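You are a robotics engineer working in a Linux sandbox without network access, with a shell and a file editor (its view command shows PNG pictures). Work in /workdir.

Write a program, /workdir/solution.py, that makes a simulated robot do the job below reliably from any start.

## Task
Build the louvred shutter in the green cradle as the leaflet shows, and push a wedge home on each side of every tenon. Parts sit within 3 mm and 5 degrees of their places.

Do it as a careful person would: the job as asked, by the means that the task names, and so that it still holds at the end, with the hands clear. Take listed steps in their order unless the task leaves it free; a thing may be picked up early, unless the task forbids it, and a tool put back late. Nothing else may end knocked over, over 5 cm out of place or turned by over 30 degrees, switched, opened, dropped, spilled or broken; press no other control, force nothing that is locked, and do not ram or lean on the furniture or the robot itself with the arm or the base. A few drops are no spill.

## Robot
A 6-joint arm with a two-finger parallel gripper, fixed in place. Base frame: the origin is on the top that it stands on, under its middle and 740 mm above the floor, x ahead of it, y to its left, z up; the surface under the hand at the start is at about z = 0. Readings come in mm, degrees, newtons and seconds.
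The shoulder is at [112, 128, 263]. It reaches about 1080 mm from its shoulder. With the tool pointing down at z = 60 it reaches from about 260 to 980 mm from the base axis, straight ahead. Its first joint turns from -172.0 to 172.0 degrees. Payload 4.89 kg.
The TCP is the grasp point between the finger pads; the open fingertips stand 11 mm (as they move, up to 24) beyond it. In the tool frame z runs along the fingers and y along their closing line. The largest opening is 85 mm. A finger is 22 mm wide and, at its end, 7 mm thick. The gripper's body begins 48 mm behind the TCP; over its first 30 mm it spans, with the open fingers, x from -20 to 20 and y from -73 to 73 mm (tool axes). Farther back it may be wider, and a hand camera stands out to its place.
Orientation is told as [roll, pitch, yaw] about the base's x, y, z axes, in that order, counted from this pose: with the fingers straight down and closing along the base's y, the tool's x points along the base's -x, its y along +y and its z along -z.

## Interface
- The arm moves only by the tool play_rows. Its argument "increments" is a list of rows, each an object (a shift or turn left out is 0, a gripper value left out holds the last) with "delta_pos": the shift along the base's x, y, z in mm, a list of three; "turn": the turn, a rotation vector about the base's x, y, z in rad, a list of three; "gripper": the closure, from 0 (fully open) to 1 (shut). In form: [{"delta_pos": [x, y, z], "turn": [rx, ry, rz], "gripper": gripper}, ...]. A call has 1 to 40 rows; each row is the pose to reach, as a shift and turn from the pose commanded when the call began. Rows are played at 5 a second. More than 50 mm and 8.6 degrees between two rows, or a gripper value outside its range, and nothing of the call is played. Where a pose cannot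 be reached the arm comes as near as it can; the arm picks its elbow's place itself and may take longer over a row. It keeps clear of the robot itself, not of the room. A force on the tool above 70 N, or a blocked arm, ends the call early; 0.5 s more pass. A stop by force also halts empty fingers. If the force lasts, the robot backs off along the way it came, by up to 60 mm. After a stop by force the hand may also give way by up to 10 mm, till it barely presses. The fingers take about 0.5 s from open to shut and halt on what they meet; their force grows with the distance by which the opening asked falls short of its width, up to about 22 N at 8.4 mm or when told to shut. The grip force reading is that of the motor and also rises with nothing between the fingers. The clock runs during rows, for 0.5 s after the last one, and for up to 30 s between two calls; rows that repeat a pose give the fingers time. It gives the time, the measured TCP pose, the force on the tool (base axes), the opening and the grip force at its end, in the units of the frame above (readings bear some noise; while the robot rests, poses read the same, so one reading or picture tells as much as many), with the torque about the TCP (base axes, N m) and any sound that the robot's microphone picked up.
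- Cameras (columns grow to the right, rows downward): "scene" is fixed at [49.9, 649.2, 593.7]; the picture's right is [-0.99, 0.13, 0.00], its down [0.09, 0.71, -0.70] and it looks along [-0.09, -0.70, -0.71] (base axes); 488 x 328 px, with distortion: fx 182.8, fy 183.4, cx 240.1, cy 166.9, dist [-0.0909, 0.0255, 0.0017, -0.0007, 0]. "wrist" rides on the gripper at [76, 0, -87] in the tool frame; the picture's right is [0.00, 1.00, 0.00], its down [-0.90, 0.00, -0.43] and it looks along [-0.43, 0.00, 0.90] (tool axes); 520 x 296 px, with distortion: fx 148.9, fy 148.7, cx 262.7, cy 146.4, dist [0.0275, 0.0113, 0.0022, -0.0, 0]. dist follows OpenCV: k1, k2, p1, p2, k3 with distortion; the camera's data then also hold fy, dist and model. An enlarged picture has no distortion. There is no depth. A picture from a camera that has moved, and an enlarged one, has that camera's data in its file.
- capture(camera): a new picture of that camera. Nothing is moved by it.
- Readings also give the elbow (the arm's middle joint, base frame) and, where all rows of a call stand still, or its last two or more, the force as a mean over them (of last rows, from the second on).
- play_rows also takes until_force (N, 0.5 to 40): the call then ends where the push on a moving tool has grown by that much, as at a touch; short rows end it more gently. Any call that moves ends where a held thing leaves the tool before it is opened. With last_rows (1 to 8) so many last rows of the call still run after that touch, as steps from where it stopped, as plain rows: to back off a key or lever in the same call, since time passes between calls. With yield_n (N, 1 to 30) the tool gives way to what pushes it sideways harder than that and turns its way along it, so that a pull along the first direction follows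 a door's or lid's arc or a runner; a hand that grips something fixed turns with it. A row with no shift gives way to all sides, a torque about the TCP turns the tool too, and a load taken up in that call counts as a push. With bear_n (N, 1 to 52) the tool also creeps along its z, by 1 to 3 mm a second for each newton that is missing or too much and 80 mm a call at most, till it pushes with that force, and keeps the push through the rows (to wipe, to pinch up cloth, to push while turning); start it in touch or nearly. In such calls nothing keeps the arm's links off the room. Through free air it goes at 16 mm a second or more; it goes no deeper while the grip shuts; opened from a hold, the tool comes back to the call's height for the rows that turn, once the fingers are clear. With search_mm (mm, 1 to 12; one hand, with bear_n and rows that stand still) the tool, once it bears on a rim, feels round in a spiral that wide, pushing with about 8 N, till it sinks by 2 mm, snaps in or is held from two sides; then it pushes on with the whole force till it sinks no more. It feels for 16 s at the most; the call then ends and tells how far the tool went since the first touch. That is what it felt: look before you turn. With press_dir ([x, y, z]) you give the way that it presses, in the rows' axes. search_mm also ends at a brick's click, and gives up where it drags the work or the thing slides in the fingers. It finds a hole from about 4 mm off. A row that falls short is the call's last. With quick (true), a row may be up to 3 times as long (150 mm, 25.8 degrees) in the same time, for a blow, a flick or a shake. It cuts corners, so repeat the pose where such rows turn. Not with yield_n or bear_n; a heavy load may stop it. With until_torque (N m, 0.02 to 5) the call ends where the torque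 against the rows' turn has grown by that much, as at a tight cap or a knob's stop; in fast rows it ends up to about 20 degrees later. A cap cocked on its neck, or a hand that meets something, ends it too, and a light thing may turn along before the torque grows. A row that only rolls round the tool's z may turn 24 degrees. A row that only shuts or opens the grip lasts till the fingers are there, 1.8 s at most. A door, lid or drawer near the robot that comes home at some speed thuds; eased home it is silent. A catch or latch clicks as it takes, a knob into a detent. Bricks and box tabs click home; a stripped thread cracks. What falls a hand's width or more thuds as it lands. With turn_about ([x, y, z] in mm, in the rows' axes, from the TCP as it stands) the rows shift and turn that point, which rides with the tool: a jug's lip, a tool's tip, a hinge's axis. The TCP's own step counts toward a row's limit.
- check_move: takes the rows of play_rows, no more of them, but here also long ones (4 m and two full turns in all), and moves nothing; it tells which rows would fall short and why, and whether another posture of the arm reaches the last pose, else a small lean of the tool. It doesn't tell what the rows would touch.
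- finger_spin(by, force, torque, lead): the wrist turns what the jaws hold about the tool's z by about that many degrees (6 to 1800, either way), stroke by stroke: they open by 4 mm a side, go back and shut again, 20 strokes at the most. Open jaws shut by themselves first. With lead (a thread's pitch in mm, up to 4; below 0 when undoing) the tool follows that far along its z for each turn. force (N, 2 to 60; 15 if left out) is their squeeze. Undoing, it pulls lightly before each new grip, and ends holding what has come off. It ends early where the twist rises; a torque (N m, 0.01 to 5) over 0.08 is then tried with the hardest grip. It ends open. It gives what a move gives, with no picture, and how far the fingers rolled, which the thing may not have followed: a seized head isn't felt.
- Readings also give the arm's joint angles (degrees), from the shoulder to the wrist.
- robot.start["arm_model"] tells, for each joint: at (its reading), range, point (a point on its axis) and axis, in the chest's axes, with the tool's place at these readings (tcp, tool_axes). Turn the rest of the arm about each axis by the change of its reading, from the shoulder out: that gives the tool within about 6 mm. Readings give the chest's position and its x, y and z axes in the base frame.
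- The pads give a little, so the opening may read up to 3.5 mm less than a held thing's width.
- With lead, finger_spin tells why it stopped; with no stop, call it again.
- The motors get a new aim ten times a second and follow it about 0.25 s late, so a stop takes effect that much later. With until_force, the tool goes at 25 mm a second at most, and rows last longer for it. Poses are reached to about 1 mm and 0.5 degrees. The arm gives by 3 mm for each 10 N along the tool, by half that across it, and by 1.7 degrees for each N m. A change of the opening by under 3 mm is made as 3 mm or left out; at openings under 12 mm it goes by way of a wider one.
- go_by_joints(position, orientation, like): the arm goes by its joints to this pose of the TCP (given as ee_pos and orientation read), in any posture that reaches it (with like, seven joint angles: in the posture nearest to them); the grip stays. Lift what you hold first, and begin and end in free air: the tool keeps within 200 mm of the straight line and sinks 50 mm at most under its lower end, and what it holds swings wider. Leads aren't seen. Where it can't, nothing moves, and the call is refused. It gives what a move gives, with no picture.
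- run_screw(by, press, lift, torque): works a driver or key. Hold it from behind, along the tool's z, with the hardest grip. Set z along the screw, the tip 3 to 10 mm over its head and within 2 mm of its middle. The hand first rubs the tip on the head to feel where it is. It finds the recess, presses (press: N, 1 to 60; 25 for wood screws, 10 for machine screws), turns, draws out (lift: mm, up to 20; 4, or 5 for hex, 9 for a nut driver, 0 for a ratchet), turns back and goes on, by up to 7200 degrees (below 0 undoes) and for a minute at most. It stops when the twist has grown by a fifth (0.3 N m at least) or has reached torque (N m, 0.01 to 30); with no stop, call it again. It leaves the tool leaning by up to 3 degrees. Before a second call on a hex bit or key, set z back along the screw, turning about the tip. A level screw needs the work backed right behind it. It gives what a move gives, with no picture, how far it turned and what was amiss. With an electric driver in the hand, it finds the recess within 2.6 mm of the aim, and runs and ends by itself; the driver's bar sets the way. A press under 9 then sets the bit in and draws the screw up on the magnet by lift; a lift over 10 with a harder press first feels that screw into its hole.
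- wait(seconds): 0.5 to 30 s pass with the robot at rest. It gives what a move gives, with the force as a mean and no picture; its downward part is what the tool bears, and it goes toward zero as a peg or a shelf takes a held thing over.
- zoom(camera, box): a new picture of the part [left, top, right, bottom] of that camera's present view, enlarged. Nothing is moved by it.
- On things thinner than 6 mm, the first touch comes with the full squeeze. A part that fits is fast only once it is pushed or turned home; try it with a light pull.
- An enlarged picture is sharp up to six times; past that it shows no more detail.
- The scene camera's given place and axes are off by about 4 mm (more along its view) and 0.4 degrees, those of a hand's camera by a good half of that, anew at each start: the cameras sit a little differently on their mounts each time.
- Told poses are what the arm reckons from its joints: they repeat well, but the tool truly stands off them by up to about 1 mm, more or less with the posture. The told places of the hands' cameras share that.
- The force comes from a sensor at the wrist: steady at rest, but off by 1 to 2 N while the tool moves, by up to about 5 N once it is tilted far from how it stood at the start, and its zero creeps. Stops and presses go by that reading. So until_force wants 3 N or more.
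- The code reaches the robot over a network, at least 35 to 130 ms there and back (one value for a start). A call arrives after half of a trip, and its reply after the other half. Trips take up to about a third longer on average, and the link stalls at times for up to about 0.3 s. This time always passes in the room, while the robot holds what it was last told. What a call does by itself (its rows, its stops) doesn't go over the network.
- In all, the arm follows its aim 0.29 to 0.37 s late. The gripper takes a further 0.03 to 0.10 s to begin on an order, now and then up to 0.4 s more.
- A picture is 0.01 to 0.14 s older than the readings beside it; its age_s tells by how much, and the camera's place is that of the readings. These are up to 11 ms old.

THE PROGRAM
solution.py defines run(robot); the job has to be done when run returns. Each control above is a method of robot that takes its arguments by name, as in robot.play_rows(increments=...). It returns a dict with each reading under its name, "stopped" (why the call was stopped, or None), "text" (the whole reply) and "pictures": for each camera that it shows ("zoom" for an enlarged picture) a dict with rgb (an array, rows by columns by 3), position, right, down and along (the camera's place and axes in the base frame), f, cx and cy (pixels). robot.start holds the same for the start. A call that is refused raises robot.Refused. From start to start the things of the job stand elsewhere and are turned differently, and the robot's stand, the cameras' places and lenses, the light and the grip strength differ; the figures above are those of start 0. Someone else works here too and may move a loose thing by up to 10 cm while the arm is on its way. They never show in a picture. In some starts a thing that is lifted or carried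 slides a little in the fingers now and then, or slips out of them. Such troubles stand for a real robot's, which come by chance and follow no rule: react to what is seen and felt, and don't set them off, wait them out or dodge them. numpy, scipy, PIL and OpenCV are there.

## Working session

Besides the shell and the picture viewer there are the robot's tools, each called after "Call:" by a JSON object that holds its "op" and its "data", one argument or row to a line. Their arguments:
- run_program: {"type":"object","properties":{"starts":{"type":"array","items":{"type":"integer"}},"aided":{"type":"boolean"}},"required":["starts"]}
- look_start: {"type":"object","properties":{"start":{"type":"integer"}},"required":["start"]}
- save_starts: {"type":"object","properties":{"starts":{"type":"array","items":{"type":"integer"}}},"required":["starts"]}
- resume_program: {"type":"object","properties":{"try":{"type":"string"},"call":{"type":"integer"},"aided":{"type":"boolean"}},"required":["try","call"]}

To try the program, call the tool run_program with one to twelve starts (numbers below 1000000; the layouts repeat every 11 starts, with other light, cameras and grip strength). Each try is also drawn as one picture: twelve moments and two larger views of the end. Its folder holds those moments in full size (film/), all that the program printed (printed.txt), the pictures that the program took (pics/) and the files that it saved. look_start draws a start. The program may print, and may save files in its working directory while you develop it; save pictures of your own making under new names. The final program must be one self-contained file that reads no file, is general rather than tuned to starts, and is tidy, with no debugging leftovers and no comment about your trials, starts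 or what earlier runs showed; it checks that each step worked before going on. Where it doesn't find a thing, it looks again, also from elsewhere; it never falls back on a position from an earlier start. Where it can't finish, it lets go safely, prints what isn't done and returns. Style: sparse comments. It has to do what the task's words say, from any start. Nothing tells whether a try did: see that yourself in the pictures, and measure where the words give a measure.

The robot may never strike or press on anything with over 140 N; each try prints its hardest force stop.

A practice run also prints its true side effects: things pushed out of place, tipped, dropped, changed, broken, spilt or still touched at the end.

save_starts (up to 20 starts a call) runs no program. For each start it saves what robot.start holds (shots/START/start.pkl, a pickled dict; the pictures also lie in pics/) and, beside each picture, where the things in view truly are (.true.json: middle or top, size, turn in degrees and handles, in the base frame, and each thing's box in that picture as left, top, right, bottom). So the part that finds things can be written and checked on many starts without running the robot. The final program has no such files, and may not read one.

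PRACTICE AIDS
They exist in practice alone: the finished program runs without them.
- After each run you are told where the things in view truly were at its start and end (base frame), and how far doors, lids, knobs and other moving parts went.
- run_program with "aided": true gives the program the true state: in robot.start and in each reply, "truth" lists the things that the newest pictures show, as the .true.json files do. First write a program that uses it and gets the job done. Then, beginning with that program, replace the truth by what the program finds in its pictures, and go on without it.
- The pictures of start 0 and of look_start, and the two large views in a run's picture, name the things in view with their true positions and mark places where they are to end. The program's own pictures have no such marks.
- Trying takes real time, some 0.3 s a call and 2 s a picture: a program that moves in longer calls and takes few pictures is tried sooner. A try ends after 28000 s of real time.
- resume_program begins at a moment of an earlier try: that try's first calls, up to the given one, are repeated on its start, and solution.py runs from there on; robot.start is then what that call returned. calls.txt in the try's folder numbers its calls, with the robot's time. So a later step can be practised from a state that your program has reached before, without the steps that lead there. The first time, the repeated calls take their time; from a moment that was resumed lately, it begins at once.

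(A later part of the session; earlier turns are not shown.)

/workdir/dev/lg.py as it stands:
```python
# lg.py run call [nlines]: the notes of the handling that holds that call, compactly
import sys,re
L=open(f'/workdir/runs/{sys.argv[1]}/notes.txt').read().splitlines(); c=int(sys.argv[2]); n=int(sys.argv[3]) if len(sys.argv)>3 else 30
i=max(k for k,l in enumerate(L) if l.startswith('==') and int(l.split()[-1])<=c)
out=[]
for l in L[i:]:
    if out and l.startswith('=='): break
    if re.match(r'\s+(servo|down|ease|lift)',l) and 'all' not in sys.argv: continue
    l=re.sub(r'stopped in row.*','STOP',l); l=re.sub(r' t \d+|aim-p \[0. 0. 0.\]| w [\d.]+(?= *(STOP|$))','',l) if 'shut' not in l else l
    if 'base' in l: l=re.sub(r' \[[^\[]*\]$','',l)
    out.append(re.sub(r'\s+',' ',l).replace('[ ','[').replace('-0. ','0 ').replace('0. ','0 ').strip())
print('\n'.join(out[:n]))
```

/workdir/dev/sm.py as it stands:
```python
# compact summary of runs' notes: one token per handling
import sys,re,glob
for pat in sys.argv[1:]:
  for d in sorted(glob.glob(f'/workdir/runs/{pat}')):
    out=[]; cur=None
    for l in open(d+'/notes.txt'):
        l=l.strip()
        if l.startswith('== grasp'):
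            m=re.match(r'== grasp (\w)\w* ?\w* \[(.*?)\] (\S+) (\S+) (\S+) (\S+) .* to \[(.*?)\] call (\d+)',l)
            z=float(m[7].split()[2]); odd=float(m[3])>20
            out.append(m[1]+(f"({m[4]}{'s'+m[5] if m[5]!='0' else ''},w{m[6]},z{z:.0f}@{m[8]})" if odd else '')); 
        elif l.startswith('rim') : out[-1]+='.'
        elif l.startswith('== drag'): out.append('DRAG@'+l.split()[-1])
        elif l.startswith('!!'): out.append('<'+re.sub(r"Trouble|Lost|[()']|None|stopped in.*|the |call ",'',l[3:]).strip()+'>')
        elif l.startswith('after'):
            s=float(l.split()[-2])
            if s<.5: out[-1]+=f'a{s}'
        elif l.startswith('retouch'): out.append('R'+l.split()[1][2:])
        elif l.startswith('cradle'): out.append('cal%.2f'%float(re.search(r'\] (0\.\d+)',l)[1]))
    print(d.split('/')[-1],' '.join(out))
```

Call:
{"op": "run_program", "data": {
  "starts": [122,123,124,125,126,127,128,129,130,131,132]
}}

```text
start 122: the program ran to its end; ended at 1235 s after 691 calls; force stops 0; side effects: none; picture: runs/048_start122/film.png
truly, at the start (base frame, mm): lower stile middle [843.0, 360.0, 23.0], turned -50.0 degrees; upper stile middle [900.0, 407.0, 23.0], turned -50.0 degrees; tenoned rail middle [702.0, 384.0, 76.0], turned -140.0 degrees; tenoned rail middle [773.0, 300.0, 76.0], turned -140.0 degrees; tenoned rail middle [984.0, 208.0, 18.0], turned -90.0 degrees; oak slat middle [336.0, 25.0, 64.0], turned -135.0 degrees; oak slat middle [288.0, -23.0, 64.0], turned -135.0 degrees; oak slat middle [392.0, -32.0, 64.0], turned -135.0 degrees; oak slat middle [344.0, -80.0, 64.0], turned -135.0 degrees; oak slat middle [449.0, -88.0, 64.0], turned -135.0 degrees; oak slat middle [401.0, -136.0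, 64.0], turned -135.0 degrees; oak slat middle [506.0, -145.0, 64.0], turned -135.0 degrees; oak slat middle [457.0, -193.0, 64.0], turned -135.0 degrees; small walnut wedge middle [241.0, -182.0, 3.0], turned -126.0 degrees; small walnut wedge middle [188.0, 134.0, 17.0], turned 91.0 degrees; small walnut wedge middle [334.0, -240.0, 25.0], turned -145.0 degrees
truly, at the end (base frame, mm): lower stile middle [608.0, 113.0, 29.0], turned -135.0 degrees; upper stile middle [609.0, 113.0, 149.0], turned -135.0 degrees; tenoned rail middle [609.0, 113.0, 98.0], turned -135.0 degrees; tenoned rail middle [706.0, 210.0, 98.0], turned -135.0 degrees; tenoned rail middle [511.0, 15.0, 98.0], turned 45.0 degrees; oak slat middle [534.0, 38.0, 86.0], turned 90.0 degrees; oak slat middle [683.0, 187.0, 86.0], turned -90.0 degrees; oak slat middle [551.0, 55.0, 86.0], turned -90.0 degrees; oak slat middle [666.0, 170.0, 86.0], turned -90.0 degrees; oak slat middle [568.0, 72.0, 86.0], turned -90.0 degrees; oak slat middle [649.0, 153.0, 86.0], turned -90.0 degrees; oak slat middle [632.0, 136.0, 86.0], turned -90.0 degrees; small walnut wedge middle [522.0, 25.0, 163.0], turned -135.0 degrees; small walnut wedge middle [697.0, 201.0, 163.0], turned 45.0 degrees; small walnut wedge middle [619.0, 123.0, 163.0], turned -135.0 degrees; small walnut wedge middle [502.0, 5.0, 163.0], turned 45.0 degrees
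The shutter is built and wedged.

start 123: the program ran to its end; ended at 1404 s after 859 calls; force stops 0; side effects: none; picture: runs/048_start123/film.png
truly, at the start (base frame, mm): lower stile middle [63.0, 428.0, 23.0], turned 47.0 degrees; upper stile middle [25.0, 571.0, 22.0], turned 24.0 degrees; tenoned rail middle [56.0, 285.0, 76.0], turned -43.0 degrees; tenoned rail middle [130.0, 366.0, 76.0], turned -43.0 degrees; tenoned rail middle [205.0, 446.0, 76.0], turned -43.0 degrees; oak slat middle [400.0, -88.0, 64.0], turned -45.0 degrees; oak slat middle [448.0, -136.0, 64.0], turned -45.0 degrees; oak slat middle [456.0, -32.0, 64.0], turned -45.0 degrees; oak slat middle [504.0, -80.0, 64.0], turned -45.0 degrees; oak slat middle [513.0, 25.0, 64.0], turned -45.0 degrees; oak slat middle [561.0, -23.0, 64.0], turned -45.0 degrees; oak slat middle [569.0, 81.0, 64.0], turned -45.0 degrees; oak slat middle [617.0, 33.0, 64.0], turned -45.0 degrees; small walnut wedge middle [511.0, -250.0, 25.0], turned -99.0 degrees; small walnut wedge middle [261.0, -208.0, 17.0], turned 86.0 degrees; small walnut wedge middle [572.0, -175.0, 25.0], turned -63.0 degrees
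truly, at the end (base frame, mm): lower stile middle [311.0, 184.0, 29.0], turned -45.0 degrees; upper stile middle [312.0, 184.0, 149.0], turned -45.0 degrees; tenoned rail middle [215.0, 282.0, 98.0], turned -45.0 degrees; tenoned rail middle [409.0, 86.0, 98.0], turned -45.0 degrees; tenoned rail middle [312.0, 184.0, 98.0], turned -45.0 degrees; oak slat middle [352.0, 143.0, 86.0], turned 0.0 degrees; oak slat middle [271.0, 225.0, 86.0], turned 0.0 degrees; oak slat middle [288.0, 207.0, 86.0], turned 0.0 degrees; oak slat middle [238.0, 259.0, 86.0], turned 0.0 degrees; oak slat middle [254.0, 242.0, 86.0], turned 0.0 degrees; oak slat middle [385.0, 109.0, 86.0], turned 0.0 degrees; oak slat middle [368.0, 127.0, 86.0], turned 0.0 degrees; small walnut wedge middle [204.0, 291.0, 163.0], turned -46.0 degrees; small walnut wedge middle [302.0, 193.0, 163.0], turned 135.0 degrees; small walnut wedge middle [322.0, 174.0, 163.0], turned -45.0 degrees; small walnut wedge middle [400.0, 96.0, 163.0], turned 135.0 degrees
The shutter is built and wedged.

start 124: the program ran to its end; ended at 1131 s after 687 calls; force stops 0; side effects: none; picture: runs/048_start124/film.png
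truly, at the start (base frame, mm): lower stile middle [69.0, 393.0, 23.0], turned 36.0 degrees; upper stile middle [26.0, 453.0, 23.0], turned 36.0 degrees; tenoned rail middle [35.0, 254.0, 76.0], turned -54.0 degrees; tenoned rail middle [124.0, 319.0, 76.0], turned -54.0 degrees; tenoned rail middle [337.0, 462.0, 19.0], turned 121.0 degrees; oak slat middle [435.0, -124.0, 64.0], turned -45.0 degrees; oak slat middle [483.0, -172.0, 64.0], turned -45.0 degrees; oak slat middle [491.0, -67.0, 64.0], turned -45.0 degrees; oak slat middle [540.0, -115.0, 64.0], turned -45.0 degrees; oak slat middle [548.0, -11.0, 64.0], turned -45.0 degrees; oak slat middle [596.0, -59.0, 64.0], turned -45.0 degrees; oak slat middle [605.0, 46.0, 64.0], turned -45.0 degrees; oak slat middle [653.0, -2.0, 64.0], turned -45.0 degrees; small walnut wedge middle [658.0, -71.0, 25.0], turned 134.0 degrees; small walnut wedge middle [613.0, 109.0, 17.0], turned 36.0 degrees; small walnut wedge middle [731.0, -66.0, 25.0], turned 173.0 degrees
truly, at the end (base frame, mm): lower stile middle [347.0, 148.0, 29.0], turned -45.0 degrees; upper stile middle [347.0, 148.0, 149.0], turned -45.0 degrees; tenoned rail middle [250.0, 246.0, 98.0], turned -45.0 degrees; tenoned rail middle [347.0, 148.0, 98.0], turned -45.0 degrees; tenoned rail middle [445.0, 51.0, 98.0], turned 135.0 degrees; oak slat middle [307.0, 189.0, 86.0], turned 0.0 degrees; oak slat middle [324.0, 172.0, 86.0], turned 0.0 degrees; oak slat middle [273.0, 223.0, 86.0], turned 0.0 degrees; oak slat middle [290.0, 206.0, 86.0], turned 0.0 degrees; oak slat middle [387.0, 108.0, 86.0], turned 0.0 degrees; oak slat middle [421.0, 74.0, 86.0], turned 0.0 degrees; oak slat middle [404.0, 91.0, 86.0], turned 0.0 degrees; small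 walnut wedge middle [259.0, 236.0, 163.0], turned -45.0 degrees; small walnut wedge middle [454.0, 41.0, 163.0], turned -45.0 degrees; small walnut wedge middle [357.0, 139.0, 163.0], turned 135.0 degrees; small walnut wedge middle [435.0, 61.0, 163.0], turned -45.0 degrees
The shutter is built and wedged.

start 125: the program ran to its end; ended at 1051 s after 640 calls; force stops 0; side effects: none; picture: runs/048_start125/film.png
truly, at the start (base frame, mm): lower stile middle [854.0, 389.0, 23.0], turned -50.0 degrees; upper stile middle [910.0, 437.0, 23.0], turned -50.0 degrees; tenoned rail middle [712.0, 414.0, 76.0], turned -140.0 degrees; tenoned rail middle [783.0, 330.0, 76.0], turned -140.0 degrees; tenoned rail middle [987.0, 164.0, 17.0], turned 55.0 degrees; oak slat middle [336.0, 25.0, 64.0], turned -135.0 degrees; oak slat middle [288.0, -23.0, 64.0], turned -135.0 degrees; oak slat middle [392.0, -32.0, 64.0], turned -135.0 degrees; oak slat middle [344.0, -80.0, 64.0], turned -135.0 degrees; oak slat middle [449.0, -88.0, 64.0], turned -135.0 degrees; oak slat middle [401.0, -136.0, 64.0], turned -135.0 degrees; oak slat middle [506.0, -145.0, 64.0], turned -135.0 degrees; oak slat middle [457.0, -193.0, 64.0], turned -135.0 degrees; small walnut wedge middle [235.0, -121.0, 25.0], turned -175.0 degrees; small walnut wedge middle [235.0, 140.0, 17.0], turned -44.0 degrees; small walnut wedge middle [467.0, -258.0, 17.0], turned 124.0 degrees
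truly, at the end (base frame, mm): lower stile middle [609.0, 113.0, 29.0], turned -135.0 degrees; upper stile middle [609.0, 113.0, 149.0], turned -135.0 degrees; tenoned rail middle [609.0, 113.0, 98.0], turned -135.0 degrees; tenoned rail middle [707.0, 211.0, 98.0], turned -135.0 degrees; tenoned rail middle [511.0, 16.0, 98.0], turned 45.0 degrees; oak slat middle [535.0, 39.0, 86.0], turned 90.0 degrees; oak slat middle [683.0, 187.0, 86.0], turned -90.0 degrees; oak slat middle [552.0, 56.0, 86.0], turned -90.0 degrees; oak slat middle [666.0, 170.0, 86.0], turned -90.0 degrees; oak slat middle [568.0, 73.0, 86.0], turned -90.0 degrees; oak slat middle [649.0, 153.0, 86.0], turned -90.0 degrees; oak slat middle [586.0, 90.0, 86.0], turned -90.0 degrees; oak slat middle [632.0, 137.0, 86.0], turned -90.0 degrees; small walnut wedge middle [697.0, 201.0, 163.0], turned -135.0 degrees; small walnut wedge middle [716.0, 221.0, 163.0], turned 45.0 degrees; small walnut wedge middle [619.0, 123.0, 163.0], turned -135.0 degrees
The shutter is built and wedged.

start 126: the program ran to its end; ended at 1207 s after 742 calls; force stops 0; side effects: none; picture: runs/048_start126/film.png
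truly, at the start (base frame, mm): lower stile middle [66.0, 350.0, 23.0], turned 48.0 degrees; upper stile middle [-14.0, 439.0, 23.0], turned -155.0 degrees; tenoned rail middle [61.0, 207.0, 76.0], turned -42.0 degrees; tenoned rail middle [134.0, 289.0, 76.0], turned -42.0 degrees; tenoned rail middle [208.0, 371.0, 76.0], turned -42.0 degrees; oak slat middle [400.0, -159.0, 64.0], turned -45.0 degrees; oak slat middle [448.0, -207.0, 64.0], turned -45.0 degrees; oak slat middle [456.0, -102.0, 64.0], turned -45.0 degrees; oak slat middle [504.0, -151.0, 64.0], turned -45.0 degrees; oak slat middle [513.0, -46.0, 64.0], turned -45.0 degrees; oak slat middle [561.0, -94.0, 64.0], turned -45.0 degrees; oak slat middle [569.0, 11.0, 64.0], turned -45.0 degrees; oak slat middle [617.0, -37.0, 64.0], turned -45.0 degrees; small walnut wedge middle [327.0, -193.0, 17.0], turned 58.0 degrees; small walnut wedge middle [634.0, -72.0, 25.0], turned 82.0 degrees; small walnut wedge middle [671.0, -136.0, 25.0], turned -156.0 degrees
truly, at the end (base frame, mm): lower stile middle [312.0, 113.0, 29.0], turned -45.0 degrees; upper stile middle [312.0, 113.0, 149.0], turned 135.0 degrees; tenoned rail middle [410.0, 15.0, 98.0], turned 135.0 degrees; tenoned rail middle [312.0, 113.0, 98.0], turned -45.0 degrees; tenoned rail middle [215.0, 211.0, 98.0], turned -45.0 degrees; oak slat middle [288.0, 136.0, 86.0], turned 0.0 degrees; oak slat middle [255.0, 170.0, 86.0], turned 0.0 degrees; oak slat middle [272.0, 153.0, 86.0], turned 0.0 degrees; oak slat middle [238.0, 188.0, 86.0], turned 0.0 degrees; oak slat middle [386.0, 39.0, 86.0], turned 180.0 degrees; oak slat middle [369.0, 56.0, 86.0], turned 0.0 degrees; oak slat middle [352.0, 73.0, 86.0], turned 180.0 degrees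; small walnut wedge middle [205.0, 221.0, 163.0], turned 135.0 degrees; small walnut wedge middle [322.0, 103.0, 163.0], turned -45.0 degrees; small walnut wedge middle [302.0, 122.0, 163.0], turned 135.0 degrees; small walnut wedge middle [420.0, 5.0, 163.0], turned 135.0 degrees
The shutter is built and wedged.

start 127: the program ran to its end; ended at 1356 s after 848 calls; force stops 0; side effects: none; picture: runs/048_start127/film.png
truly, at the start (base frame, mm): lower stile middle [827.0, 387.0, 23.0], turned -41.0 degrees; upper stile middle [876.0, 442.0, 23.0], turned -41.0 degrees; tenoned rail middle [684.0, 390.0, 76.0], turned -131.0 degrees; tenoned rail middle [766.0, 318.0, 76.0], turned -131.0 degrees; tenoned rail middle [848.0, 245.0, 76.0], turned -131.0 degrees; oak slat middle [322.0, 17.0, 64.0], turned -134.0 degrees; oak slat middle [275.0, -33.0, 64.0], turned -134.0 degrees; oak slat middle [380.0, -39.0, 64.0], turned -134.0 degrees; oak slat middle [333.0, -88.0, 64.0], turned -134.0 degrees; oak slat middle [438.0, -94.0, 64.0], turned -134.0 degrees; oak slat middle [391.0, -143.0, 64.0], turned -134.0 degrees; oak slat middle [496.0, -149.0, 64.0], turned -134.0 degrees; oak slat middle [449.0, -198.0, 64.0], turned -134.0 degrees; small walnut wedge middle [247.0, 118.0, 17.0], turned 12.0 degrees; small walnut wedge middle [263.0, -87.0, 11.0], turned -42.0 degrees; small walnut wedge middle [293.0, -152.0, 25.0], turned -44.0 degrees
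truly, at the end (base frame, mm): upper stile middle [607.0, 113.0, 149.0], turned -135.0 degrees; small walnut wedge middle [208.0, -34.0, 11.0], turned 136.0 degrees; slat parts board middle [360.0, -117.0, 11.0], turned -134.0 degrees
Stopped: the wedge is not recognised
Not done: 1 x wedge not fitted; 6 x wedge not pushed home

start 128: the program ran to its end; ended at 1027 s after 630 calls; force stops 0; side effects: none; picture: runs/048_start128/film.png
truly, at the start (base frame, mm): lower stile middle [832.0, 387.0, 23.0], turned -53.0 degrees; upper stile middle [891.0, 431.0, 23.0], turned -53.0 degrees; tenoned rail middle [692.0, 419.0, 76.0], turned -143.0 degrees; tenoned rail middle [759.0, 331.0, 76.0], turned -143.0 degrees; tenoned rail middle [959.0, 205.0, 17.0], turned -122.0 degrees; oak slat middle [336.0, 25.0, 64.0], turned -135.0 degrees; oak slat middle [288.0, -23.0, 64.0], turned -135.0 degrees; oak slat middle [392.0, -32.0, 64.0], turned -135.0 degrees; oak slat middle [344.0, -80.0, 64.0], turned -135.0 degrees; oak slat middle [449.0, -88.0, 64.0], turned -135.0 degrees; oak slat middle [401.0, -136.0, 64.0], turned -135.0 degrees; oak slat middle [506.0, -145.0, 64.0], turned -135.0 degrees; oak slat middle [457.0, -193.0, 64.0], turned -135.0 degrees; small walnut wedge middle [164.0, -72.0, 17.0], turned -92.0 degrees; small walnut wedge middle [248.0, 104.0, 17.0], turned -38.0 degrees; small walnut wedge middle [357.0, -237.0, 25.0], turned -122.0 degrees
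truly, at the end (base frame, mm): lower stile middle [609.0, 113.0, 29.0], turned -135.0 degrees; upper stile middle [609.0, 113.0, 149.0], turned -135.0 degrees; tenoned rail middle [609.0, 113.0, 98.0], turned -135.0 degrees; tenoned rail middle [706.0, 210.0, 98.0], turned -135.0 degrees; tenoned rail middle [511.0, 15.0, 98.0], turned -135.0 degrees; oak slat middle [534.0, 39.0, 86.0], turned 90.0 degrees; oak slat middle [683.0, 187.0, 86.0], turned -90.0 degrees; oak slat middle [551.0, 56.0, 86.0], turned -90.0 degrees; oak slat middle [666.0, 170.0, 86.0], turned -90.0 degrees; oak slat middle [568.0, 73.0, 86.0], turned -90.0 degrees; oak slat middle [649.0, 153.0, 86.0], turned -90.0 degrees; oak slat middle [585.0, 90.0, 86.0], turned -90.0 degrees; oak slat middle [632.0, 136.0, 86.0], turned -90.0 degrees; small walnut wedge middle [696.0, 201.0, 163.0], turned -135.0 degrees; small walnut wedge middle [716.0, 221.0, 163.0], turned 42.0 degrees; small walnut wedge middle [502.0, 6.0, 163.0], turned -135.0 degrees
The shutter is built and wedged.

start 129: the program ran to its end; ended at 1132 s after 641 calls; force stops 0; side effects: none; picture: runs/048_start129/film.png
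truly, at the start (base frame, mm): lower stile middle [39.0, 346.0, 23.0], turned 44.0 degrees; upper stile middle [31.0, 480.0, 23.0], turned 46.0 degrees; tenoned rail middle [24.0, 203.0, 76.0], turned -46.0 degrees; tenoned rail middle [103.0, 280.0, 76.0], turned -46.0 degrees; tenoned rail middle [253.0, 462.0, 17.0], turned 95.0 degrees; oak slat middle [400.0, -159.0, 64.0], turned -45.0 degrees; oak slat middle [448.0, -207.0, 64.0], turned -45.0 degrees; oak slat middle [456.0, -102.0, 64.0], turned -45.0 degrees; oak slat middle [504.0, -151.0, 64.0], turned -45.0 degrees; oak slat middle [513.0, -46.0, 64.0], turned -45.0 degrees; oak slat middle [561.0, -94.0, 64.0], turned -45.0 degrees; oak slat middle [569.0, 11.0, 64.0], turned -45.0 degrees; oak slat middle [617.0, -37.0, 64.0], turned -45.0 degrees; small walnut wedge middle [225.0, -274.0, 17.0], turned -7.0 degrees; small walnut wedge middle [455.0, -291.0, 17.0], turned 23.0 degrees; small walnut wedge middle [669.0, -130.0, 25.0], turned 149.0 degrees
truly, at the end (base frame, mm): lower stile middle [258.0, 106.0, 31.0], turned -10.0 degrees; upper stile middle [31.0, 480.0, 23.0], turned 46.0 degrees; tenoned rail middle [24.0, 203.0, 76.0], turned -46.0 degrees; tenoned rail middle [103.0, 280.0, 76.0], turned -46.0 degrees; tenoned rail middle [253.0, 462.0, 17.0], turned 95.0 degrees; oak slat middle [400.0, -159.0, 64.0], turned -45.0 degrees; oak slat middle [448.0, -207.0, 64.0], turned -45.0 degrees; oak slat middle [456.0, -102.0, 64.0], turned -45.0 degrees; oak slat middle [504.0, -151.0, 64.0], turned -45.0 degrees; oak slat middle [513.0, -46.0, 64.0], turned -45.0 degrees; oak slat middle [561.0, -94.0, 64.0], turned -45.0 degrees; oak slat middle [569.0, 11.0, 64.0], turned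 -45.0 degrees; oak slat middle [617.0, -37.0, 64.0], turned -45.0 degrees; small walnut wedge middle [669.0, -130.0, 25.0], turned 149.0 degrees; small walnut wedge middle [738.0, -125.0, 3.0], turned 109.0 degrees; small walnut wedge middle [567.0, 93.0, 3.0], turned 156.0 degrees
Stopped: the lower stile is not recognised
Not done: 1 x lower stile not fitted; 8 x slat not fitted; 3 x rail not fitted; 1 x upper stile not fitted; 6 x wedge not fitted; 6 x wedge not pushed home

start 130: the program ran to its end; ended at 1036 s after 616 calls; force stops 0; side effects: none; picture: runs/048_start130/film.png
truly, at the start (base frame, mm): lower stile middle [136.0, 344.0, 23.0], turned 49.0 degrees; upper stile middle [80.0, 392.0, 23.0], turned 49.0 degrees; tenoned rail middle [133.0, 200.0, 76.0], turned -41.0 degrees; tenoned rail middle [205.0, 283.0, 76.0], turned -41.0 degrees; tenoned rail middle [295.0, 422.0, 75.0], turned -45.0 degrees; oak slat middle [470.0, -159.0, 64.0], turned -45.0 degrees; oak slat middle [518.0, -207.0, 64.0], turned -45.0 degrees; oak slat middle [527.0, -102.0, 64.0], turned -45.0 degrees; oak slat middle [575.0, -151.0, 64.0], turned -45.0 degrees; oak slat middle [583.0, -46.0, 64.0], turned -45.0 degrees; oak slat middle [631.0, -94.0, 64.0], turned -45.0 degrees; oak slat middle [640.0, 11.0, 64.0], turned -45.0 degrees; oak slat middle [688.0, -37.0, 64.0], turned -45.0 degrees; small walnut wedge middle [436.0, -291.0, 17.0], turned -137.0 degrees; small walnut wedge middle [586.0, -286.0, 25.0], turned 89.0 degrees; small walnut wedge middle [734.0, -138.0, 25.0], turned 38.0 degrees
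truly, at the end (base frame, mm): lower stile middle [382.0, 113.0, 29.0], turned -45.0 degrees; upper stile middle [382.0, 112.0, 149.0], turned -45.0 degrees; tenoned rail middle [284.0, 210.0, 98.0], turned -45.0 degrees; tenoned rail middle [382.0, 113.0, 98.0], turned -45.0 degrees; tenoned rail middle [480.0, 16.0, 98.0], turned -45.0 degrees; oak slat middle [325.0, 170.0, 86.0], turned 0.0 degrees; oak slat middle [341.0, 153.0, 86.0], turned 0.0 degrees; oak slat middle [358.0, 136.0, 86.0], turned 0.0 degrees; oak slat middle [307.0, 187.0, 86.0], turned 0.0 degrees; oak slat middle [422.0, 73.0, 86.0], turned 0.0 degrees; oak slat middle [457.0, 39.0, 86.0], turned 0.0 degrees; oak slat middle [439.0, 56.0, 86.0], turned 0.0 degrees; small walnut wedge middle [392.0, 103.0, 163.0], turned -45.0 degrees; small walnut wedge middle [275.0, 220.0, 163.0], turned 136.0 degrees; small walnut wedge middle [490.0, 6.0, 163.0], turned 135.0 degrees; small walnut wedge middle [471.0, 25.0, 163.0], turned -45.0 degrees
The shutter is built and wedged.

start 131: the program ran to its end; ended at 1064 s after 632 calls; force stops 0; side effects: none; picture: runs/048_start131/film.png
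truly, at the start (base frame, mm): lower stile middle [823.0, 377.0, 23.0], turned -42.0 degrees; upper stile middle [872.0, 432.0, 23.0], turned -42.0 degrees; tenoned rail middle [679.0, 382.0, 76.0], turned -132.0 degrees; tenoned rail middle [761.0, 308.0, 76.0], turned -132.0 degrees; tenoned rail middle [843.0, 235.0, 76.0], turned -132.0 degrees; oak slat middle [336.0, 25.0, 64.0], turned -135.0 degrees; oak slat middle [288.0, -23.0, 64.0], turned -135.0 degrees; oak slat middle [392.0, -32.0, 64.0], turned -135.0 degrees; oak slat middle [344.0, -80.0, 64.0], turned -135.0 degrees; oak slat middle [449.0, -88.0, 64.0], turned -135.0 degrees; oak slat middle [401.0, -136.0, 64.0], turned -135.0 degrees; oak slat middle [506.0, -145.0, 64.0], turned -135.0 degrees; oak slat middle [457.0, -193.0, 64.0], turned -135.0 degrees; small walnut wedge middle [291.0, -93.0, 25.0], turned -66.0 degrees; small walnut wedge middle [301.0, 119.0, 17.0], turned 25.0 degrees; small walnut wedge middle [282.0, -211.0, 17.0], turned 164.0 degrees
truly, at the end (base frame, mm): lower stile middle [609.0, 113.0, 29.0], turned -135.0 degrees; upper stile middle [609.0, 113.0, 149.0], turned -135.0 degrees; tenoned rail middle [512.0, 16.0, 98.0], turned -135.0 degrees; tenoned rail middle [609.0, 113.0, 98.0], turned -135.0 degrees; tenoned rail middle [707.0, 211.0, 98.0], turned -135.0 degrees; oak slat middle [535.0, 39.0, 86.0], turned 90.0 degrees; oak slat middle [683.0, 187.0, 86.0], turned -90.0 degrees; oak slat middle [552.0, 56.0, 86.0], turned -90.0 degrees; oak slat middle [666.0, 171.0, 86.0], turned -90.0 degrees; oak slat middle [568.0, 73.0, 86.0], turned -90.0 degrees; oak slat middle [649.0, 153.0, 86.0], turned -90.0 degrees; oak slat middle [632.0, 137.0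, 86.0], turned -90.0 degrees; small walnut wedge middle [717.0, 221.0, 163.0], turned 45.0 degrees; small walnut wedge middle [697.0, 201.0, 163.0], turned 45.0 degrees; small walnut wedge middle [600.0, 103.0, 163.0], turned -135.0 degrees; small walnut wedge middle [521.0, 25.0, 163.0], turned 45.0 degrees
The shutter is built and wedged.

start 132: the program ran to its end; ended at 1002 s after 619 calls; force stops 0; side effects: none; picture: runs/048_start132/film.png
truly, at the start (base frame, mm): lower stile middle [55.0, 393.0, 23.0], turned 45.0 degrees; upper stile middle [23.0, 533.0, 22.0], turned 52.0 degrees; tenoned rail middle [44.0, 250.0, 76.0], turned -45.0 degrees; tenoned rail middle [121.0, 329.0, 76.0], turned -45.0 degrees; tenoned rail middle [238.0, 490.0, 67.0], turned -174.0 degrees; oak slat middle [407.0, -85.0, 64.0], turned -48.0 degrees; oak slat middle [453.0, -135.0, 64.0], turned -48.0 degrees; oak slat middle [466.0, -31.0, 64.0], turned -48.0 degrees; oak slat middle [512.0, -81.0, 64.0], turned -48.0 degrees; oak slat middle [526.0, 23.0, 64.0], turned -48.0 degrees; oak slat middle [571.0, -27.0, 64.0], turned -48.0 degrees; oak slat middle [585.0, 77.0, 64.0], turned -48.0 degrees; oak slat middle [631.0, 26.0, 64.0], turned -48.0 degrees; small walnut wedge middle [345.0, -240.0, 17.0], turned -24.0 degrees; small walnut wedge middle [538.0, -217.0, 25.0], turned -63.0 degrees; small walnut wedge middle [629.0, 79.0, 25.0], turned 155.0 degrees
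truly, at the end (base frame, mm): lower stile middle [312.0, 184.0, 29.0], turned -45.0 degrees; upper stile middle [312.0, 184.0, 149.0], turned -45.0 degrees; tenoned rail middle [214.0, 281.0, 98.0], turned -45.0 degrees; tenoned rail middle [410.0, 87.0, 98.0], turned -45.0 degrees; tenoned rail middle [312.0, 184.0, 98.0], turned 135.0 degrees; oak slat middle [288.0, 207.0, 86.0], turned 0.0 degrees; oak slat middle [335.0, 161.0, 86.0], turned 0.0 degrees; oak slat middle [254.0, 241.0, 86.0], turned 0.0 degrees; oak slat middle [272.0, 224.0, 86.0], turned 0.0 degrees; oak slat middle [352.0, 144.0, 86.0], turned 0.0 degrees; oak slat middle [237.0, 258.0, 86.0], turned 0.0 degrees; oak slat middle [386.0, 110.0, 86.0], turned 0.0 degrees; oak slat middle [369.0, 127.0, 86.0], turned 0.0 degrees; small walnut wedge middle [420.0, 76.0, 163.0], turned -45.0 degrees; small walnut wedge middle [322.0, 174.0, 163.0], turned -45.0 degrees; small walnut wedge middle [302.0, 193.0, 163.0], turned 135.0 degrees
The shutter is built and wedged.
```

```bash
cd /workdir; python3 dev/sm.py '048*'
```

```text
048_start122 cal0.77 l. s. s. s. s. s. s. s. s.. r. r. r(-102,w34,z18@334) r(-38,w34,z98@353). u. w(38s0.0,w8.6,z170@439). w. w. w. w. DRAG@547 w(-110s0.0,w11.6,z3@559) w(-45s0.0,w11.6,z170@581)... R-2.0 R-1.6 R-1.7 R-1.6 R-1.6 R-1.6
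048_start123 cal0.80 l <way was cut short 49> <lower stile is not in fingers 49> l. s. s. s. s. s. s. s. s. r. r. r. u. w. w.... w. w. w. w(-110s0.0,w11.6,z3@558) w(-52s0.0,w11.6,z28@579).......... <wedge does not go in 674>.......... w(-38s0.0,w11.6,z170@773). R-1.5 R-1.7 R-1.1 R-1.2 R-1.3 R-1.3
048_start124 cal0.78 l. s. s. s. s. s. s. s. s. r. r. r(90s0.0,w20,z17@310) r(-35s0.0,w20,z98@330). u. <wedge is not where it was seen 416> w. w. w. w. w. w. R-1.0 R-1.4 R-0.8 R-0.9 R-0.8 R-0.7
048_start125 cal0.79 l. s. s. s. s. s. s. s. s. r. r. r(-102,w36,z17@327) r(-35s0.0,w20,z98@346). u(-12s6,w34,z149@379). w(-25,w11.6,z170@437).. w. w. w. w. w. R-0.4 R-0.5 R-0.7 R-0.6 R-0.7 R-0.6
048_start126 cal0.80 l. s <no free way 74>. s <slat is not in fingers 95> s(12,w32,z86@109) <way was cut short 117> <slat is not in fingers 117> s. s. s. s. s. s <slat is not in fingers 264> s(38s0.0,w32,z86@282). s. s(90s0.0,w32,z4@330) s(-45s0.0,w32,z86@349). r. r. r. u. <wedge is not where it was seen 504> w(45s0.0,w11.6,z170@544). w. w. w. w. w. R-0.3 R-0.3 R-0.0 R-0.0 R-0.2 R0.1
048_start127 cal0.78 l. s. s. s. s. s. s <way was cut short 198> <slat is not in fingers 198> s. s. s(-72s0.0,w32,z4@263) s(45s0.0,w32,z63@282). s. r. r. r. u.. <wedge is not where it was seen 484> w. w. w. w. w. DRAG@607 DRAG@624 DRAG@639 <wedge cannot be reached 652> <wedge cannot be reached 674> <wedge cannot be reached 696> <wedge is not recognised 718> <wedge is not recognised 738> <wedge is not recognised 759> <wedge is not recognised 779> <wedge cannot be reached 812> <wedge is not recognised 830> <wedge is not recognised 848> <END Traceback most recent last:>
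048_start128 cal0.78 l. s. s. s. s. s. s. s. s. r. r. r(-90,w36,z17@328) r(-35s0.0,w20,z98@347). u. w(38s0.0,w8.6,z170@435). w. w. w. w. w. R-0.2 R0.0 R-0.3 R-0.2 R-0.2 R-0.4
048_start129 cal0.74 l <way was cut short 50> <lower stile is not in fingers 50> <lower stile is not where it was seen 83> <lower stile is not where it was seen 116> <lower stile is not where it was seen 150> <lower stile is not where it was seen 183> <lower stile is not where it was seen 326> <lower stile is not where it was seen 469> <lower stile is not where it was seen 501> <lower stile is not recognised 641> <END Traceback most recent last:>
048_start130 cal0.79 l. s. s. s. s. s. s. s. s. r. r. r. u. w. w. w. w. w. w. R-1.1 R-1.2 R-1.3 R-1.3 R-1.6 R-1.5
048_start131 cal0.80 l. s. s. s. s. s. s. s. s. r. r. r. u. w. w. w. w. w. w(-110s0.0,w11.6,z3@517) w(-38s0.0,w11.6,z170@538). R-0.4 R-0.5 R-0.4 R-0.6 R-0.3 R-0.4
048_start132 cal0.76 l. s. s. s. s. s. s. s. s. r. r. r. u. w. w.... w. w. w. w. R-1.3 R-1.1 R-0.6 R-0.7 R-0.7 R-0.7
```

```bash
cd /workdir; sed -n '/call 41/,$p' runs/048_start129/notes.txt | grep -v "^ *File\|^    [a-z]" | cut -c1-150 | head -22; cat dev/mo.py; ls runs/048_start129/pics | sed -n '44,70p' | tr '\n' ' '
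```

```text
# mo.py RUN n1 n2 ... -> pics/m.png montage (3 columns)
import sys,glob
from PIL import Image,ImageDraw
run=sys.argv[1]; ims=[]
for n in sys.argv[2:]:
    f=glob.glob(f'/workdir/runs/{run}/pics/{int(n):03d}_*.png')[0]; i=Image.open(f).convert('RGB'); ImageDraw.Draw(i).text((4,4),n,fill=(255,255,0)); ims.append(i)
w,h=ims[0].size; c=min(3,len(ims)) if len(ims)!=4 else 2; m=Image.new('RGB',(c*w,-(-len(ims)//c)*h))
for k,i in enumerate(ims): m.paste(i,((k%c)*w,(k//c)*h))
m.save('/workdir/pics/m.png')
034_zoom.png 035_zoom.json 035_zoom.png 036_zoom.json 036_zoom.png 037_zoom.json 037_zoom.png 040_zoom.json 040_zoom.png 041_zoom.json 041_zoom.png 042_zoom.json 042_zoom.png 043_zoom.json 043_zoom.png 046_zoom.json 046_zoom.png 048_zoom.json 048_zoom.png 051_zoom.json 051_zoom.png 062_zoom.json 062_zoom.png 063_zoom.json 063_zoom.png 066_zoom.json 066_zoom.png 
```

```bash
cd /workdir; sed -n '/^== grasp/,$p' runs/048_start129/notes.txt | grep -v "^ *File" | cut -c1-140 | head -19; python3 dev/mo.py 048_start129 62 63 66 $(ls runs/048_start129/pics | grep png | cut -c1-3 | awk '$1>70 && $1<84' | tail -3)
```

```text
== grasp lower stile [ 40. 346.  23.] 7.2 12 0 34 [-1.  0.  0.] to [312. 114.  29.] call 42
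pre lower stile [ 0.1 0.9 -0. ][ 0. -0.1 -0. ] 0.86 120
    down  t 87 aim-p [-0.3 -0.4  0.4] F [0.7 0.7 0. ] w 52.0  
    shut  t 89 aim-p [-0.3 -0.2  0.6] F [ 0.2 -0.1  0.2] w 33.9  
    lift  t 90 aim-p [ 0.   0.1 -0. ] F [ 0.4  0.4 -2. ] w 33.9  
!! Trouble('the way was cut short') call 50 stopped in row 16: the held thing left the tool; the commanded pose is now the measured one
!! Lost('the lower stile is not in the fingers') call 50 stopped in row 16: the held thing left the tool; the commanded pose is now the meas
hunt lower stile 0.76 [289.7 101.5 28.9][ 0. 0.3 -8.9]
  stile 18 upper stile 0.55
hunt lower stile 0.21 [ 641.2 -400.9 20.2][ 0.1 -1.6 64.4]
hunt lower stile 0.73 [286.3 99.2 22.3][ -1.6 2.7 -10. ]
  stile 18 upper stile 0.56
hunt lower stile 0.03 [223.1 479.1 21.5][ -1.2 -0.5 160. ]
hunt lower stile 0.54 [285.8 104.3 25.4][-0.1 2.6 -8.5]
  stile 18 upper stile 0.52
hunt lower stile 0.22 [-83.6 254.7 25.5][ -2.9 0.9 -176.7]
  stile 18 lower stile 0.2
!! Lost('the lower stile is not where it was seen') call 83 None
hunt lower stile 0.77 [260.4 106. 21.4][ 0.5 3.4 170.5]
```

View /workdir/pics/m.png

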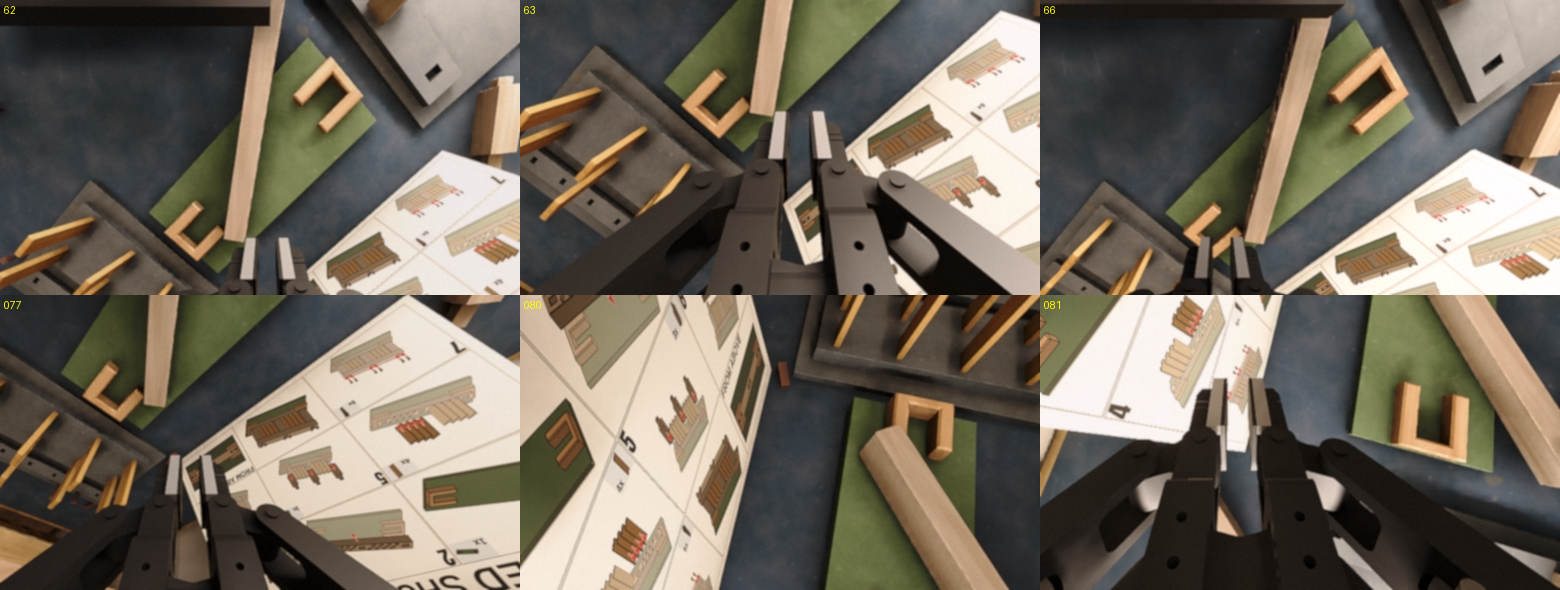

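```bash
cd /workdir; sed -n '/^STAND\|^TRUNK\|^SHOULDER/p;/^def tip_reach/,/^def self_clear/p' dev/a_geom.py | cut -c1-170; sed -n '/call 607/,/call 718/p' runs/048_start127/notes.txt | sed 's/stopped in row.*/STOP/; s/ t [0-9]* aim-p \[[^]]*\]//; s/\[.0\.[0-9][0-9]+.*'"'"'\]//' | cut -c1-120 | head -30; grep "inspect wedge" runs/048_start127/notes.txt | sed -n 6,7p | sed "s/\['.*'\]//"
```

```text
SHOULDER = vec(60, 0, 263)
STAND = Boxes.spans((-145, 145, -215, 145, 78, 102), (-125, 125, -125, 125, 0, 78))
TRUNK = Boxes.spans((0, 120, -60, 60, 100, 330), (-140, -90, -215, -165, 100, 1200))
def tip_reach(width):
    """How far the fingertips stand beyond the TCP."""
    return np.sqrt(57.5 ** 2 - (width / 2 - 5.7) ** 2) - 33.0


def finger_boxes(width):
    tip, h = tip_reach(width), width / 2
    steps = [(11, 7.5, 0, 38), (8, 15.5, 6, 14), (8, 19, 14, 24), (11, 25, 24, 38), (20, 31, 38, 58)]
    return Boxes.spans(*[(-x, x, s * h, s * (h + y), tip - a, tip - b) for s in (-1, 1) for x, y, a, b in steps])


def palm_boxes(width):
    wide = 62 + 11 * width / FULL_OPENING
    return Boxes.spans((-20, 20, -wide, wide, -95, tip_reach(width) - 58), (-39, 39, -44, 44, -145, -72),
                       (35, 104, -24, 24, -132, -78), (-62, -35, -20, 20, -128, -72))


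def hand_boxes(width):
    return finger_boxes(width) + palm_boxes(width)


def self_clear(q, links, hand, leeway):
== drag [263. -87.  11.] [-44.  41.   0.] 28 call 607
pre wedge [0. 0.3 0.3][0.1 1.1 0.1] 0.69 40
    shove floor h=-3.5 F [0.4 0.9 0.7] w 23.6 STOP
    shoved h=12.7 F [-0.2  1.1  0.4] w 23.6 STOP
    shoved h=17.8 F [0.4 1.3 2.8] w 23.6 STOP
    shoved h=19.8 F [ 0.3  1.3 -0.4] w 23.6 STOP
    shoved h=23.5 F [0.  0.6 1. ] w 23.6 STOP
    shoved h=25.1 F [-0.2  0.8  2.3] w 23.6 STOP
    shoved h=25.7 F [ 0.2  1.  -0.1] w 23.6 STOP
inspect wedge 0.98  [250.4 -74.7 11.8][-32.7 -81.4 -35.1] tilt 85.9
== drag [250. -75.  12.] [-29.  28.   0.] 28 call 624
pre wedge [ 0. -0.5 0. ][0.3 0.2 0.1] 0.75 40
    shove floor h=-3.9 F [0.1 0.6 1. ] w 23.2 STOP
    shoved h=34.5 F [0.9 0.6 0.2] w 23.6 STOP
    shoved h=36.0 F [0.4 1.2 0.1] w 23.6 STOP
    shoved h=37.9 F [0.7 0.3 3.1] w 23.6 STOP
inspect wedge 0.99  [224.2 -49.6 11.8][-96.6 39.3 107.4] tilt 84.5
== drag [224. -50.  12.] [-15.  14.   0.] 40 call 639
pre wedge [ 0.1 -0.2 -0. ][ 2. 1.1 -0.2] 0.74 56
    shove floor h=-4.4 F [0.2 1.6 1.7] w 17.3 STOP
    shoved h=6.8 F [ 0.3  1.4 -0.4] w 17.7 STOP
inspect wedge 0.96  [207.4 -33.9 4.5][ 95.6 -41.2 102.7] tilt 85.9
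!! Lost('the wedge cannot be reached') call 652 None
hunt wedge 0.52 [207.1 -34. 5.3][ 32. -107.8 -106.1]
inspect wedge 0.9  [207.2 -33.3 9. ][-121.6 49.7 84.4] tilt 110.8
!! Lost('the wedge cannot be reached') call 674 None
hunt wedge 0.38 [207.6 -32.8 11.5][-90. -35.4 38.1]
inspect wedge 0.95  [208.7 -32.4 11.4][ 94.5 -33.4 99.7] tilt 84.0
!! Lost('the wedge cannot be reached') call 696 None
hunt wedge 0.4 [ 111.9 -269.5 21. ][-18.9 44.2 46.8]
inspect wedge 0.96  [ 436.2 -267.2 25. ][ 0. 0. -49.5] tilt 0.0
inspect wedge 0.97  [247.2 118.1 17.2][ -0. -0. -167.9] tilt 0.0
```

```bash
cd /workdir; python3 dev/lg.py 048_start123 580 26 | cut -c1-135; python3 dev/lg.py 048_start123 775 6 | cut -c1-135
```

```text
== grasp wedge [481. -324. 4.] 44.4 -52 0.0 11.6 [-10 0 8.] to [497. -192. 28.] call 579
pre wedge [0.1 0.6 1. ][0 0.5 -0.1] 0.83 72
floor h=-0.9 F [0.8 1. -1. ] STOP
shut t 974 aim-p [0.1 0 0.1] F [0.8 0.8 -1.6] w 11.6
held [-1.9 0.5 0 ][0 0.1 0 ] 0.86 18 slid [-1.9 0.5 0.3][0 1.7 0 ] 0.87
base [-5.2 0.7 0 ][0 0 0.3] 0.63 206
rim h=-1.7 F [2. -0.4 1.5] STOP
held [-2.4 0 0 ][0 0.9 0 ] 0.66 18 slid [0.5 0 -0.4][0 2.3 0 ] 0.87
base [-5.6 0.9 0 ][0 0 0.2] 0.64 204
rim h=-1.6 F [2.1 -0.2 2.2] STOP
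held [0 0 -0.][0.1 3.1 0 ] 0.85 18 slid [0.6 0 -0.4][0 1.4 0 ] 0.87
base [-6.5 1.2 0 ][0 0 0.2] 0.62 207
rim h=-1.6 F [2.8 -0.2 1. ] STOP
held [1.5 0 0 ][0.1 4.3 0.1] 0.82 18 slid [0 0.1 -1.1][-0.1 -1.3 0.1] 0.86
base [-7. 1. 0.][0 0 0.3] 0.62 203
rim h=-1.9 F [2.5 -0.6 1.6] STOP
held [1.1 -0.1 0 ][0.1 3.9 0 ] 0.85 18 slid [1.2 0 -0.6][0 0.7 0 ] 0.86
base [-6.7 0.7 0 ][0 0 0.3] 0.62 204
rim h=-1.9 F [2.4 -0.4 1.6] STOP
held [2.7 0 0 ][0 4.9 0 ] 0.82 18 slid [1. 0.1 -1.1][0 -0.7 0 ] 0.87
base [-8.7 1. 0 ][0 0 0.4] 0.6 212
rim h=-1.7 F [2.3 -0.5 1.6] STOP
held [1.3 0 0 ][0.1 3.5 0 ] 0.85 19 slid [0 0 -0.8][0 -0.6 0 ] 0.87
base [-8.4 1. 0 ][0 0 0.3] 0.58 215
rim h=-1.7 F [2.5 -0.9 1.6] STOP
held [2.1 -0.1 0 ][0 3.6 0 ] 0.76 19 slid [-1. 0 -1.3][0 -1.5 0 ] 0.87
== grasp wedge [460 -335. 3.] 38.4 -38 0.0 11.6 [11. 0 12.] to [397. 96. 170.] call 773
pre wedge [-0.1 -1.6 1.4][0.1 -0.1 0.1] 0.82 67
floor h=-0.5 F [2. -0.1 2.2] STOP
shut t 1252 aim-p [0.1 0 0.8] F [2. -0.5 1.5] w 11.6
held [-1. 0.5 0 ][-0.2 1.1 0.1] 0.77 23 slid [-2.7 0.5 2.4][-0.1 5.5 0.1] 0.82
base [0.2 -1.3 0 ][0 0 -0.] 0.85 44
```

```bash
cd /workdir; ls runs/048_start123/pics | grep png | cut -c1-3 | awk '$1>578 && $1<680' | tr '\n' ' '; grep "^board\|racked" runs/048_start123/notes.txt | cut -c1-130; grep "^pre slat" runs/048_start123/notes.txt | cut -c1-60 | head -3; python3 dev/mo.py 048_start123 $(ls runs/048_start123/pics | grep png | cut -c1-3 | awk '$1>584 && $1<680' | sed -n '1p;2p;10p')
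```

```text
580 582 585 593 605 607 617 625 627 629 639 650 656 666 674 board 0.83 [np.float64(0.79), np.float64(0.44), np.float64(0.32), np.float64(0.33)] [534.7 -53.3 0. ][ 0. 0. -45.]
  racked [0.72 0.75 0.71 0.57 0.69 0.78 0.68 0.76]
board 0.79 [np.float64(0.75), np.float64(0.23)] [ 72.2 419.7 0. ][ 0. 0. -42.8]
  racked [0.48 0.52 0.48]
pre slat [-0.1 -0. 0.2][0.3 0. 0.1] 0.77 159
pre slat [-1.5 0.1 0.1][-0.1 -0.1 0.2] 0.73 162
pre slat [-1.5 0.3 0.2][-0.3 -0.1 0.2] 0.7 163
```

View /workdir/pics/m.png

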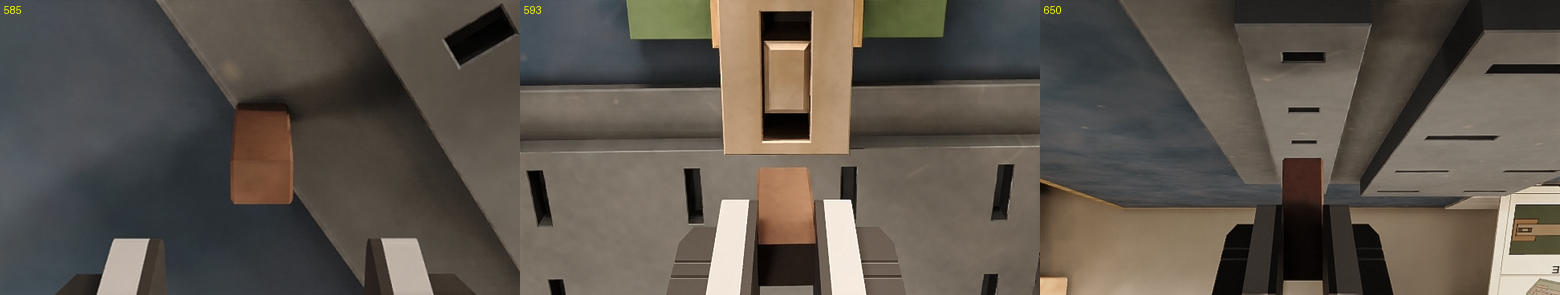

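```bash
cd /workdir/dev; sed -n 12,40p lib.py; cat t50.py | head -20; ls ../runs/048_start123/ | grep state | tr '\n' ' '
```

```text
    """{file number: Picture}; .reading = last reply with a pose"""
    arm=arm or FakeArm(); L=pickle.load(open(f'/workdir/runs/{run}/log.pkl','rb')); out={}
    files=[f[:-4] for f in sorted(glob.glob(f'/workdir/runs/{run}/pics/*.png'),key=lambda f:int(os.path.basename(f).split('_')[0])) if not os.path.basename(f).startswith('000')]
    last=None
    for k,(name,kw,r) in enumerate(L):
        if isinstance(r,str): continue
        if 'gripper_width' in r: arm.width=max(0,r['gripper_width']); last=r; arm.q=np.array(r['joint angles'])[[0,1,3,4,5,6]]
        if name in('capture','zoom') and files:
            f=files.pop(0); n=int(os.path.basename(f).split('_')[0])
            out[n]=loadpic(f,None if kw.get('camera')=='scene' else arm); out[n].reading=last; out[n].truth=r.get('truth')
    return out
def reading_pose(r):
    ro,pi,ya=r['orientation']; return pose(r['ee_pos'],rot(Z,ya)@rot(Y,pi)@rot(X,ro)@DOWN)
if os.path.exists('/workdir/pics/m.png'): os.remove('/workdir/pics/m.png')
def show(pic,items=(),s=2,fit=None,text=None):
    im=cv2.resize(pic.rgb,None,fx=s,fy=s,interpolation=cv2.INTER_CUBIC)
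    for it in items:
        shape,T=it[:2]; col=it[2] if len(it)>2 else (0,255,0)
        P=edge_points(shape,T,pic,it[3] if len(it)>3 else Boxes())[0]
        for uv in (pic.project(P)[0]+.5)*s-.5: cv2.circle(im,tuple(np.round(uv*8).astype(int)),7,col,-1,cv2.LINE_AA,3)
    if text: cv2.putText(im,text,(4,14),0,.5,(255,255,0),1,cv2.LINE_AA)
    return im
def fmt(T): return f"{np.round(T[:3,3],2)} rv{np.degrees(log_rot(T[:3,:3])).round(2)}"
def rect(pic,F,xr,yr,k=4,grid=10):
    """rectified view in the xy plane of frame F"""
    gx,gy=np.meshgrid(np.arange(xr[0],xr[1],1/k),np.arange(yr[1],yr[0],-1/k))
    uv=pic.project(apply(F,np.dstack([gx,gy,0*gx])))[0].astype(np.float32)
    im=cv2.remap(pic.rgb,uv[...,0],uv[...,1],cv2.INTER_CUBIC)
    if grid:
from lib import *
say=print
def offline(path):
    st=pickle.load(open(path,'rb')); a=FakeArm(); a.mount,a.aim,a.opening=st['mount'],st['aim'],st['opening']; a.T=a.aim; a.q=joints_for(a.aim); a.width=a.opening
    p=Builder(a); p.things=[Thing(globals()[s],T) for n,s,T,_,_ in st['things']]; p.cradle=p.things[0]; p.site=st['site']; p.room=ROOM.at(p.site)
    for k,t in sorted((x[4],t) for t,x in zip(p.things,st['things']) if x[4] is not None): t.seat=p.seat(k); p.done[k]=t
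    return p
if __name__=='__main__':
    p=offline('/workdir/runs/029_start28/state_640.pkl'); w=p.loose(WEDGE)[0]; B=p.loose(SLAT_BOARD)[0]
    print(len(p.done),fmt(inv(B.T)@w.T),(inv(B.T)@w.T)[:3,:3].round(2),w.solid.gap(p.bulk(w),10), fmt(B.T))
    D=p.shoves(w); print(len(D)); 
    for c,f,s in D[:12]: print(round(c),(inv(B.T)[:3,:3]@s).round(),round(angle(f[:3,2],-Z)))
state_118.pkl state_142.pkl state_166.pkl state_189.pkl state_212.pkl state_237.pkl state_263.pkl state_285.pkl state_309.pkl state_336.pkl state_36.pkl state_364.pkl state_399.pkl state_447.pkl state_490.pkl state_511.pkl state_535.pkl state_557.pkl state_794.pkl state_803.pkl state_813.pkl state_822.pkl state_832.pkl state_842.pkl state_852.pkl state_93.pkl 
```

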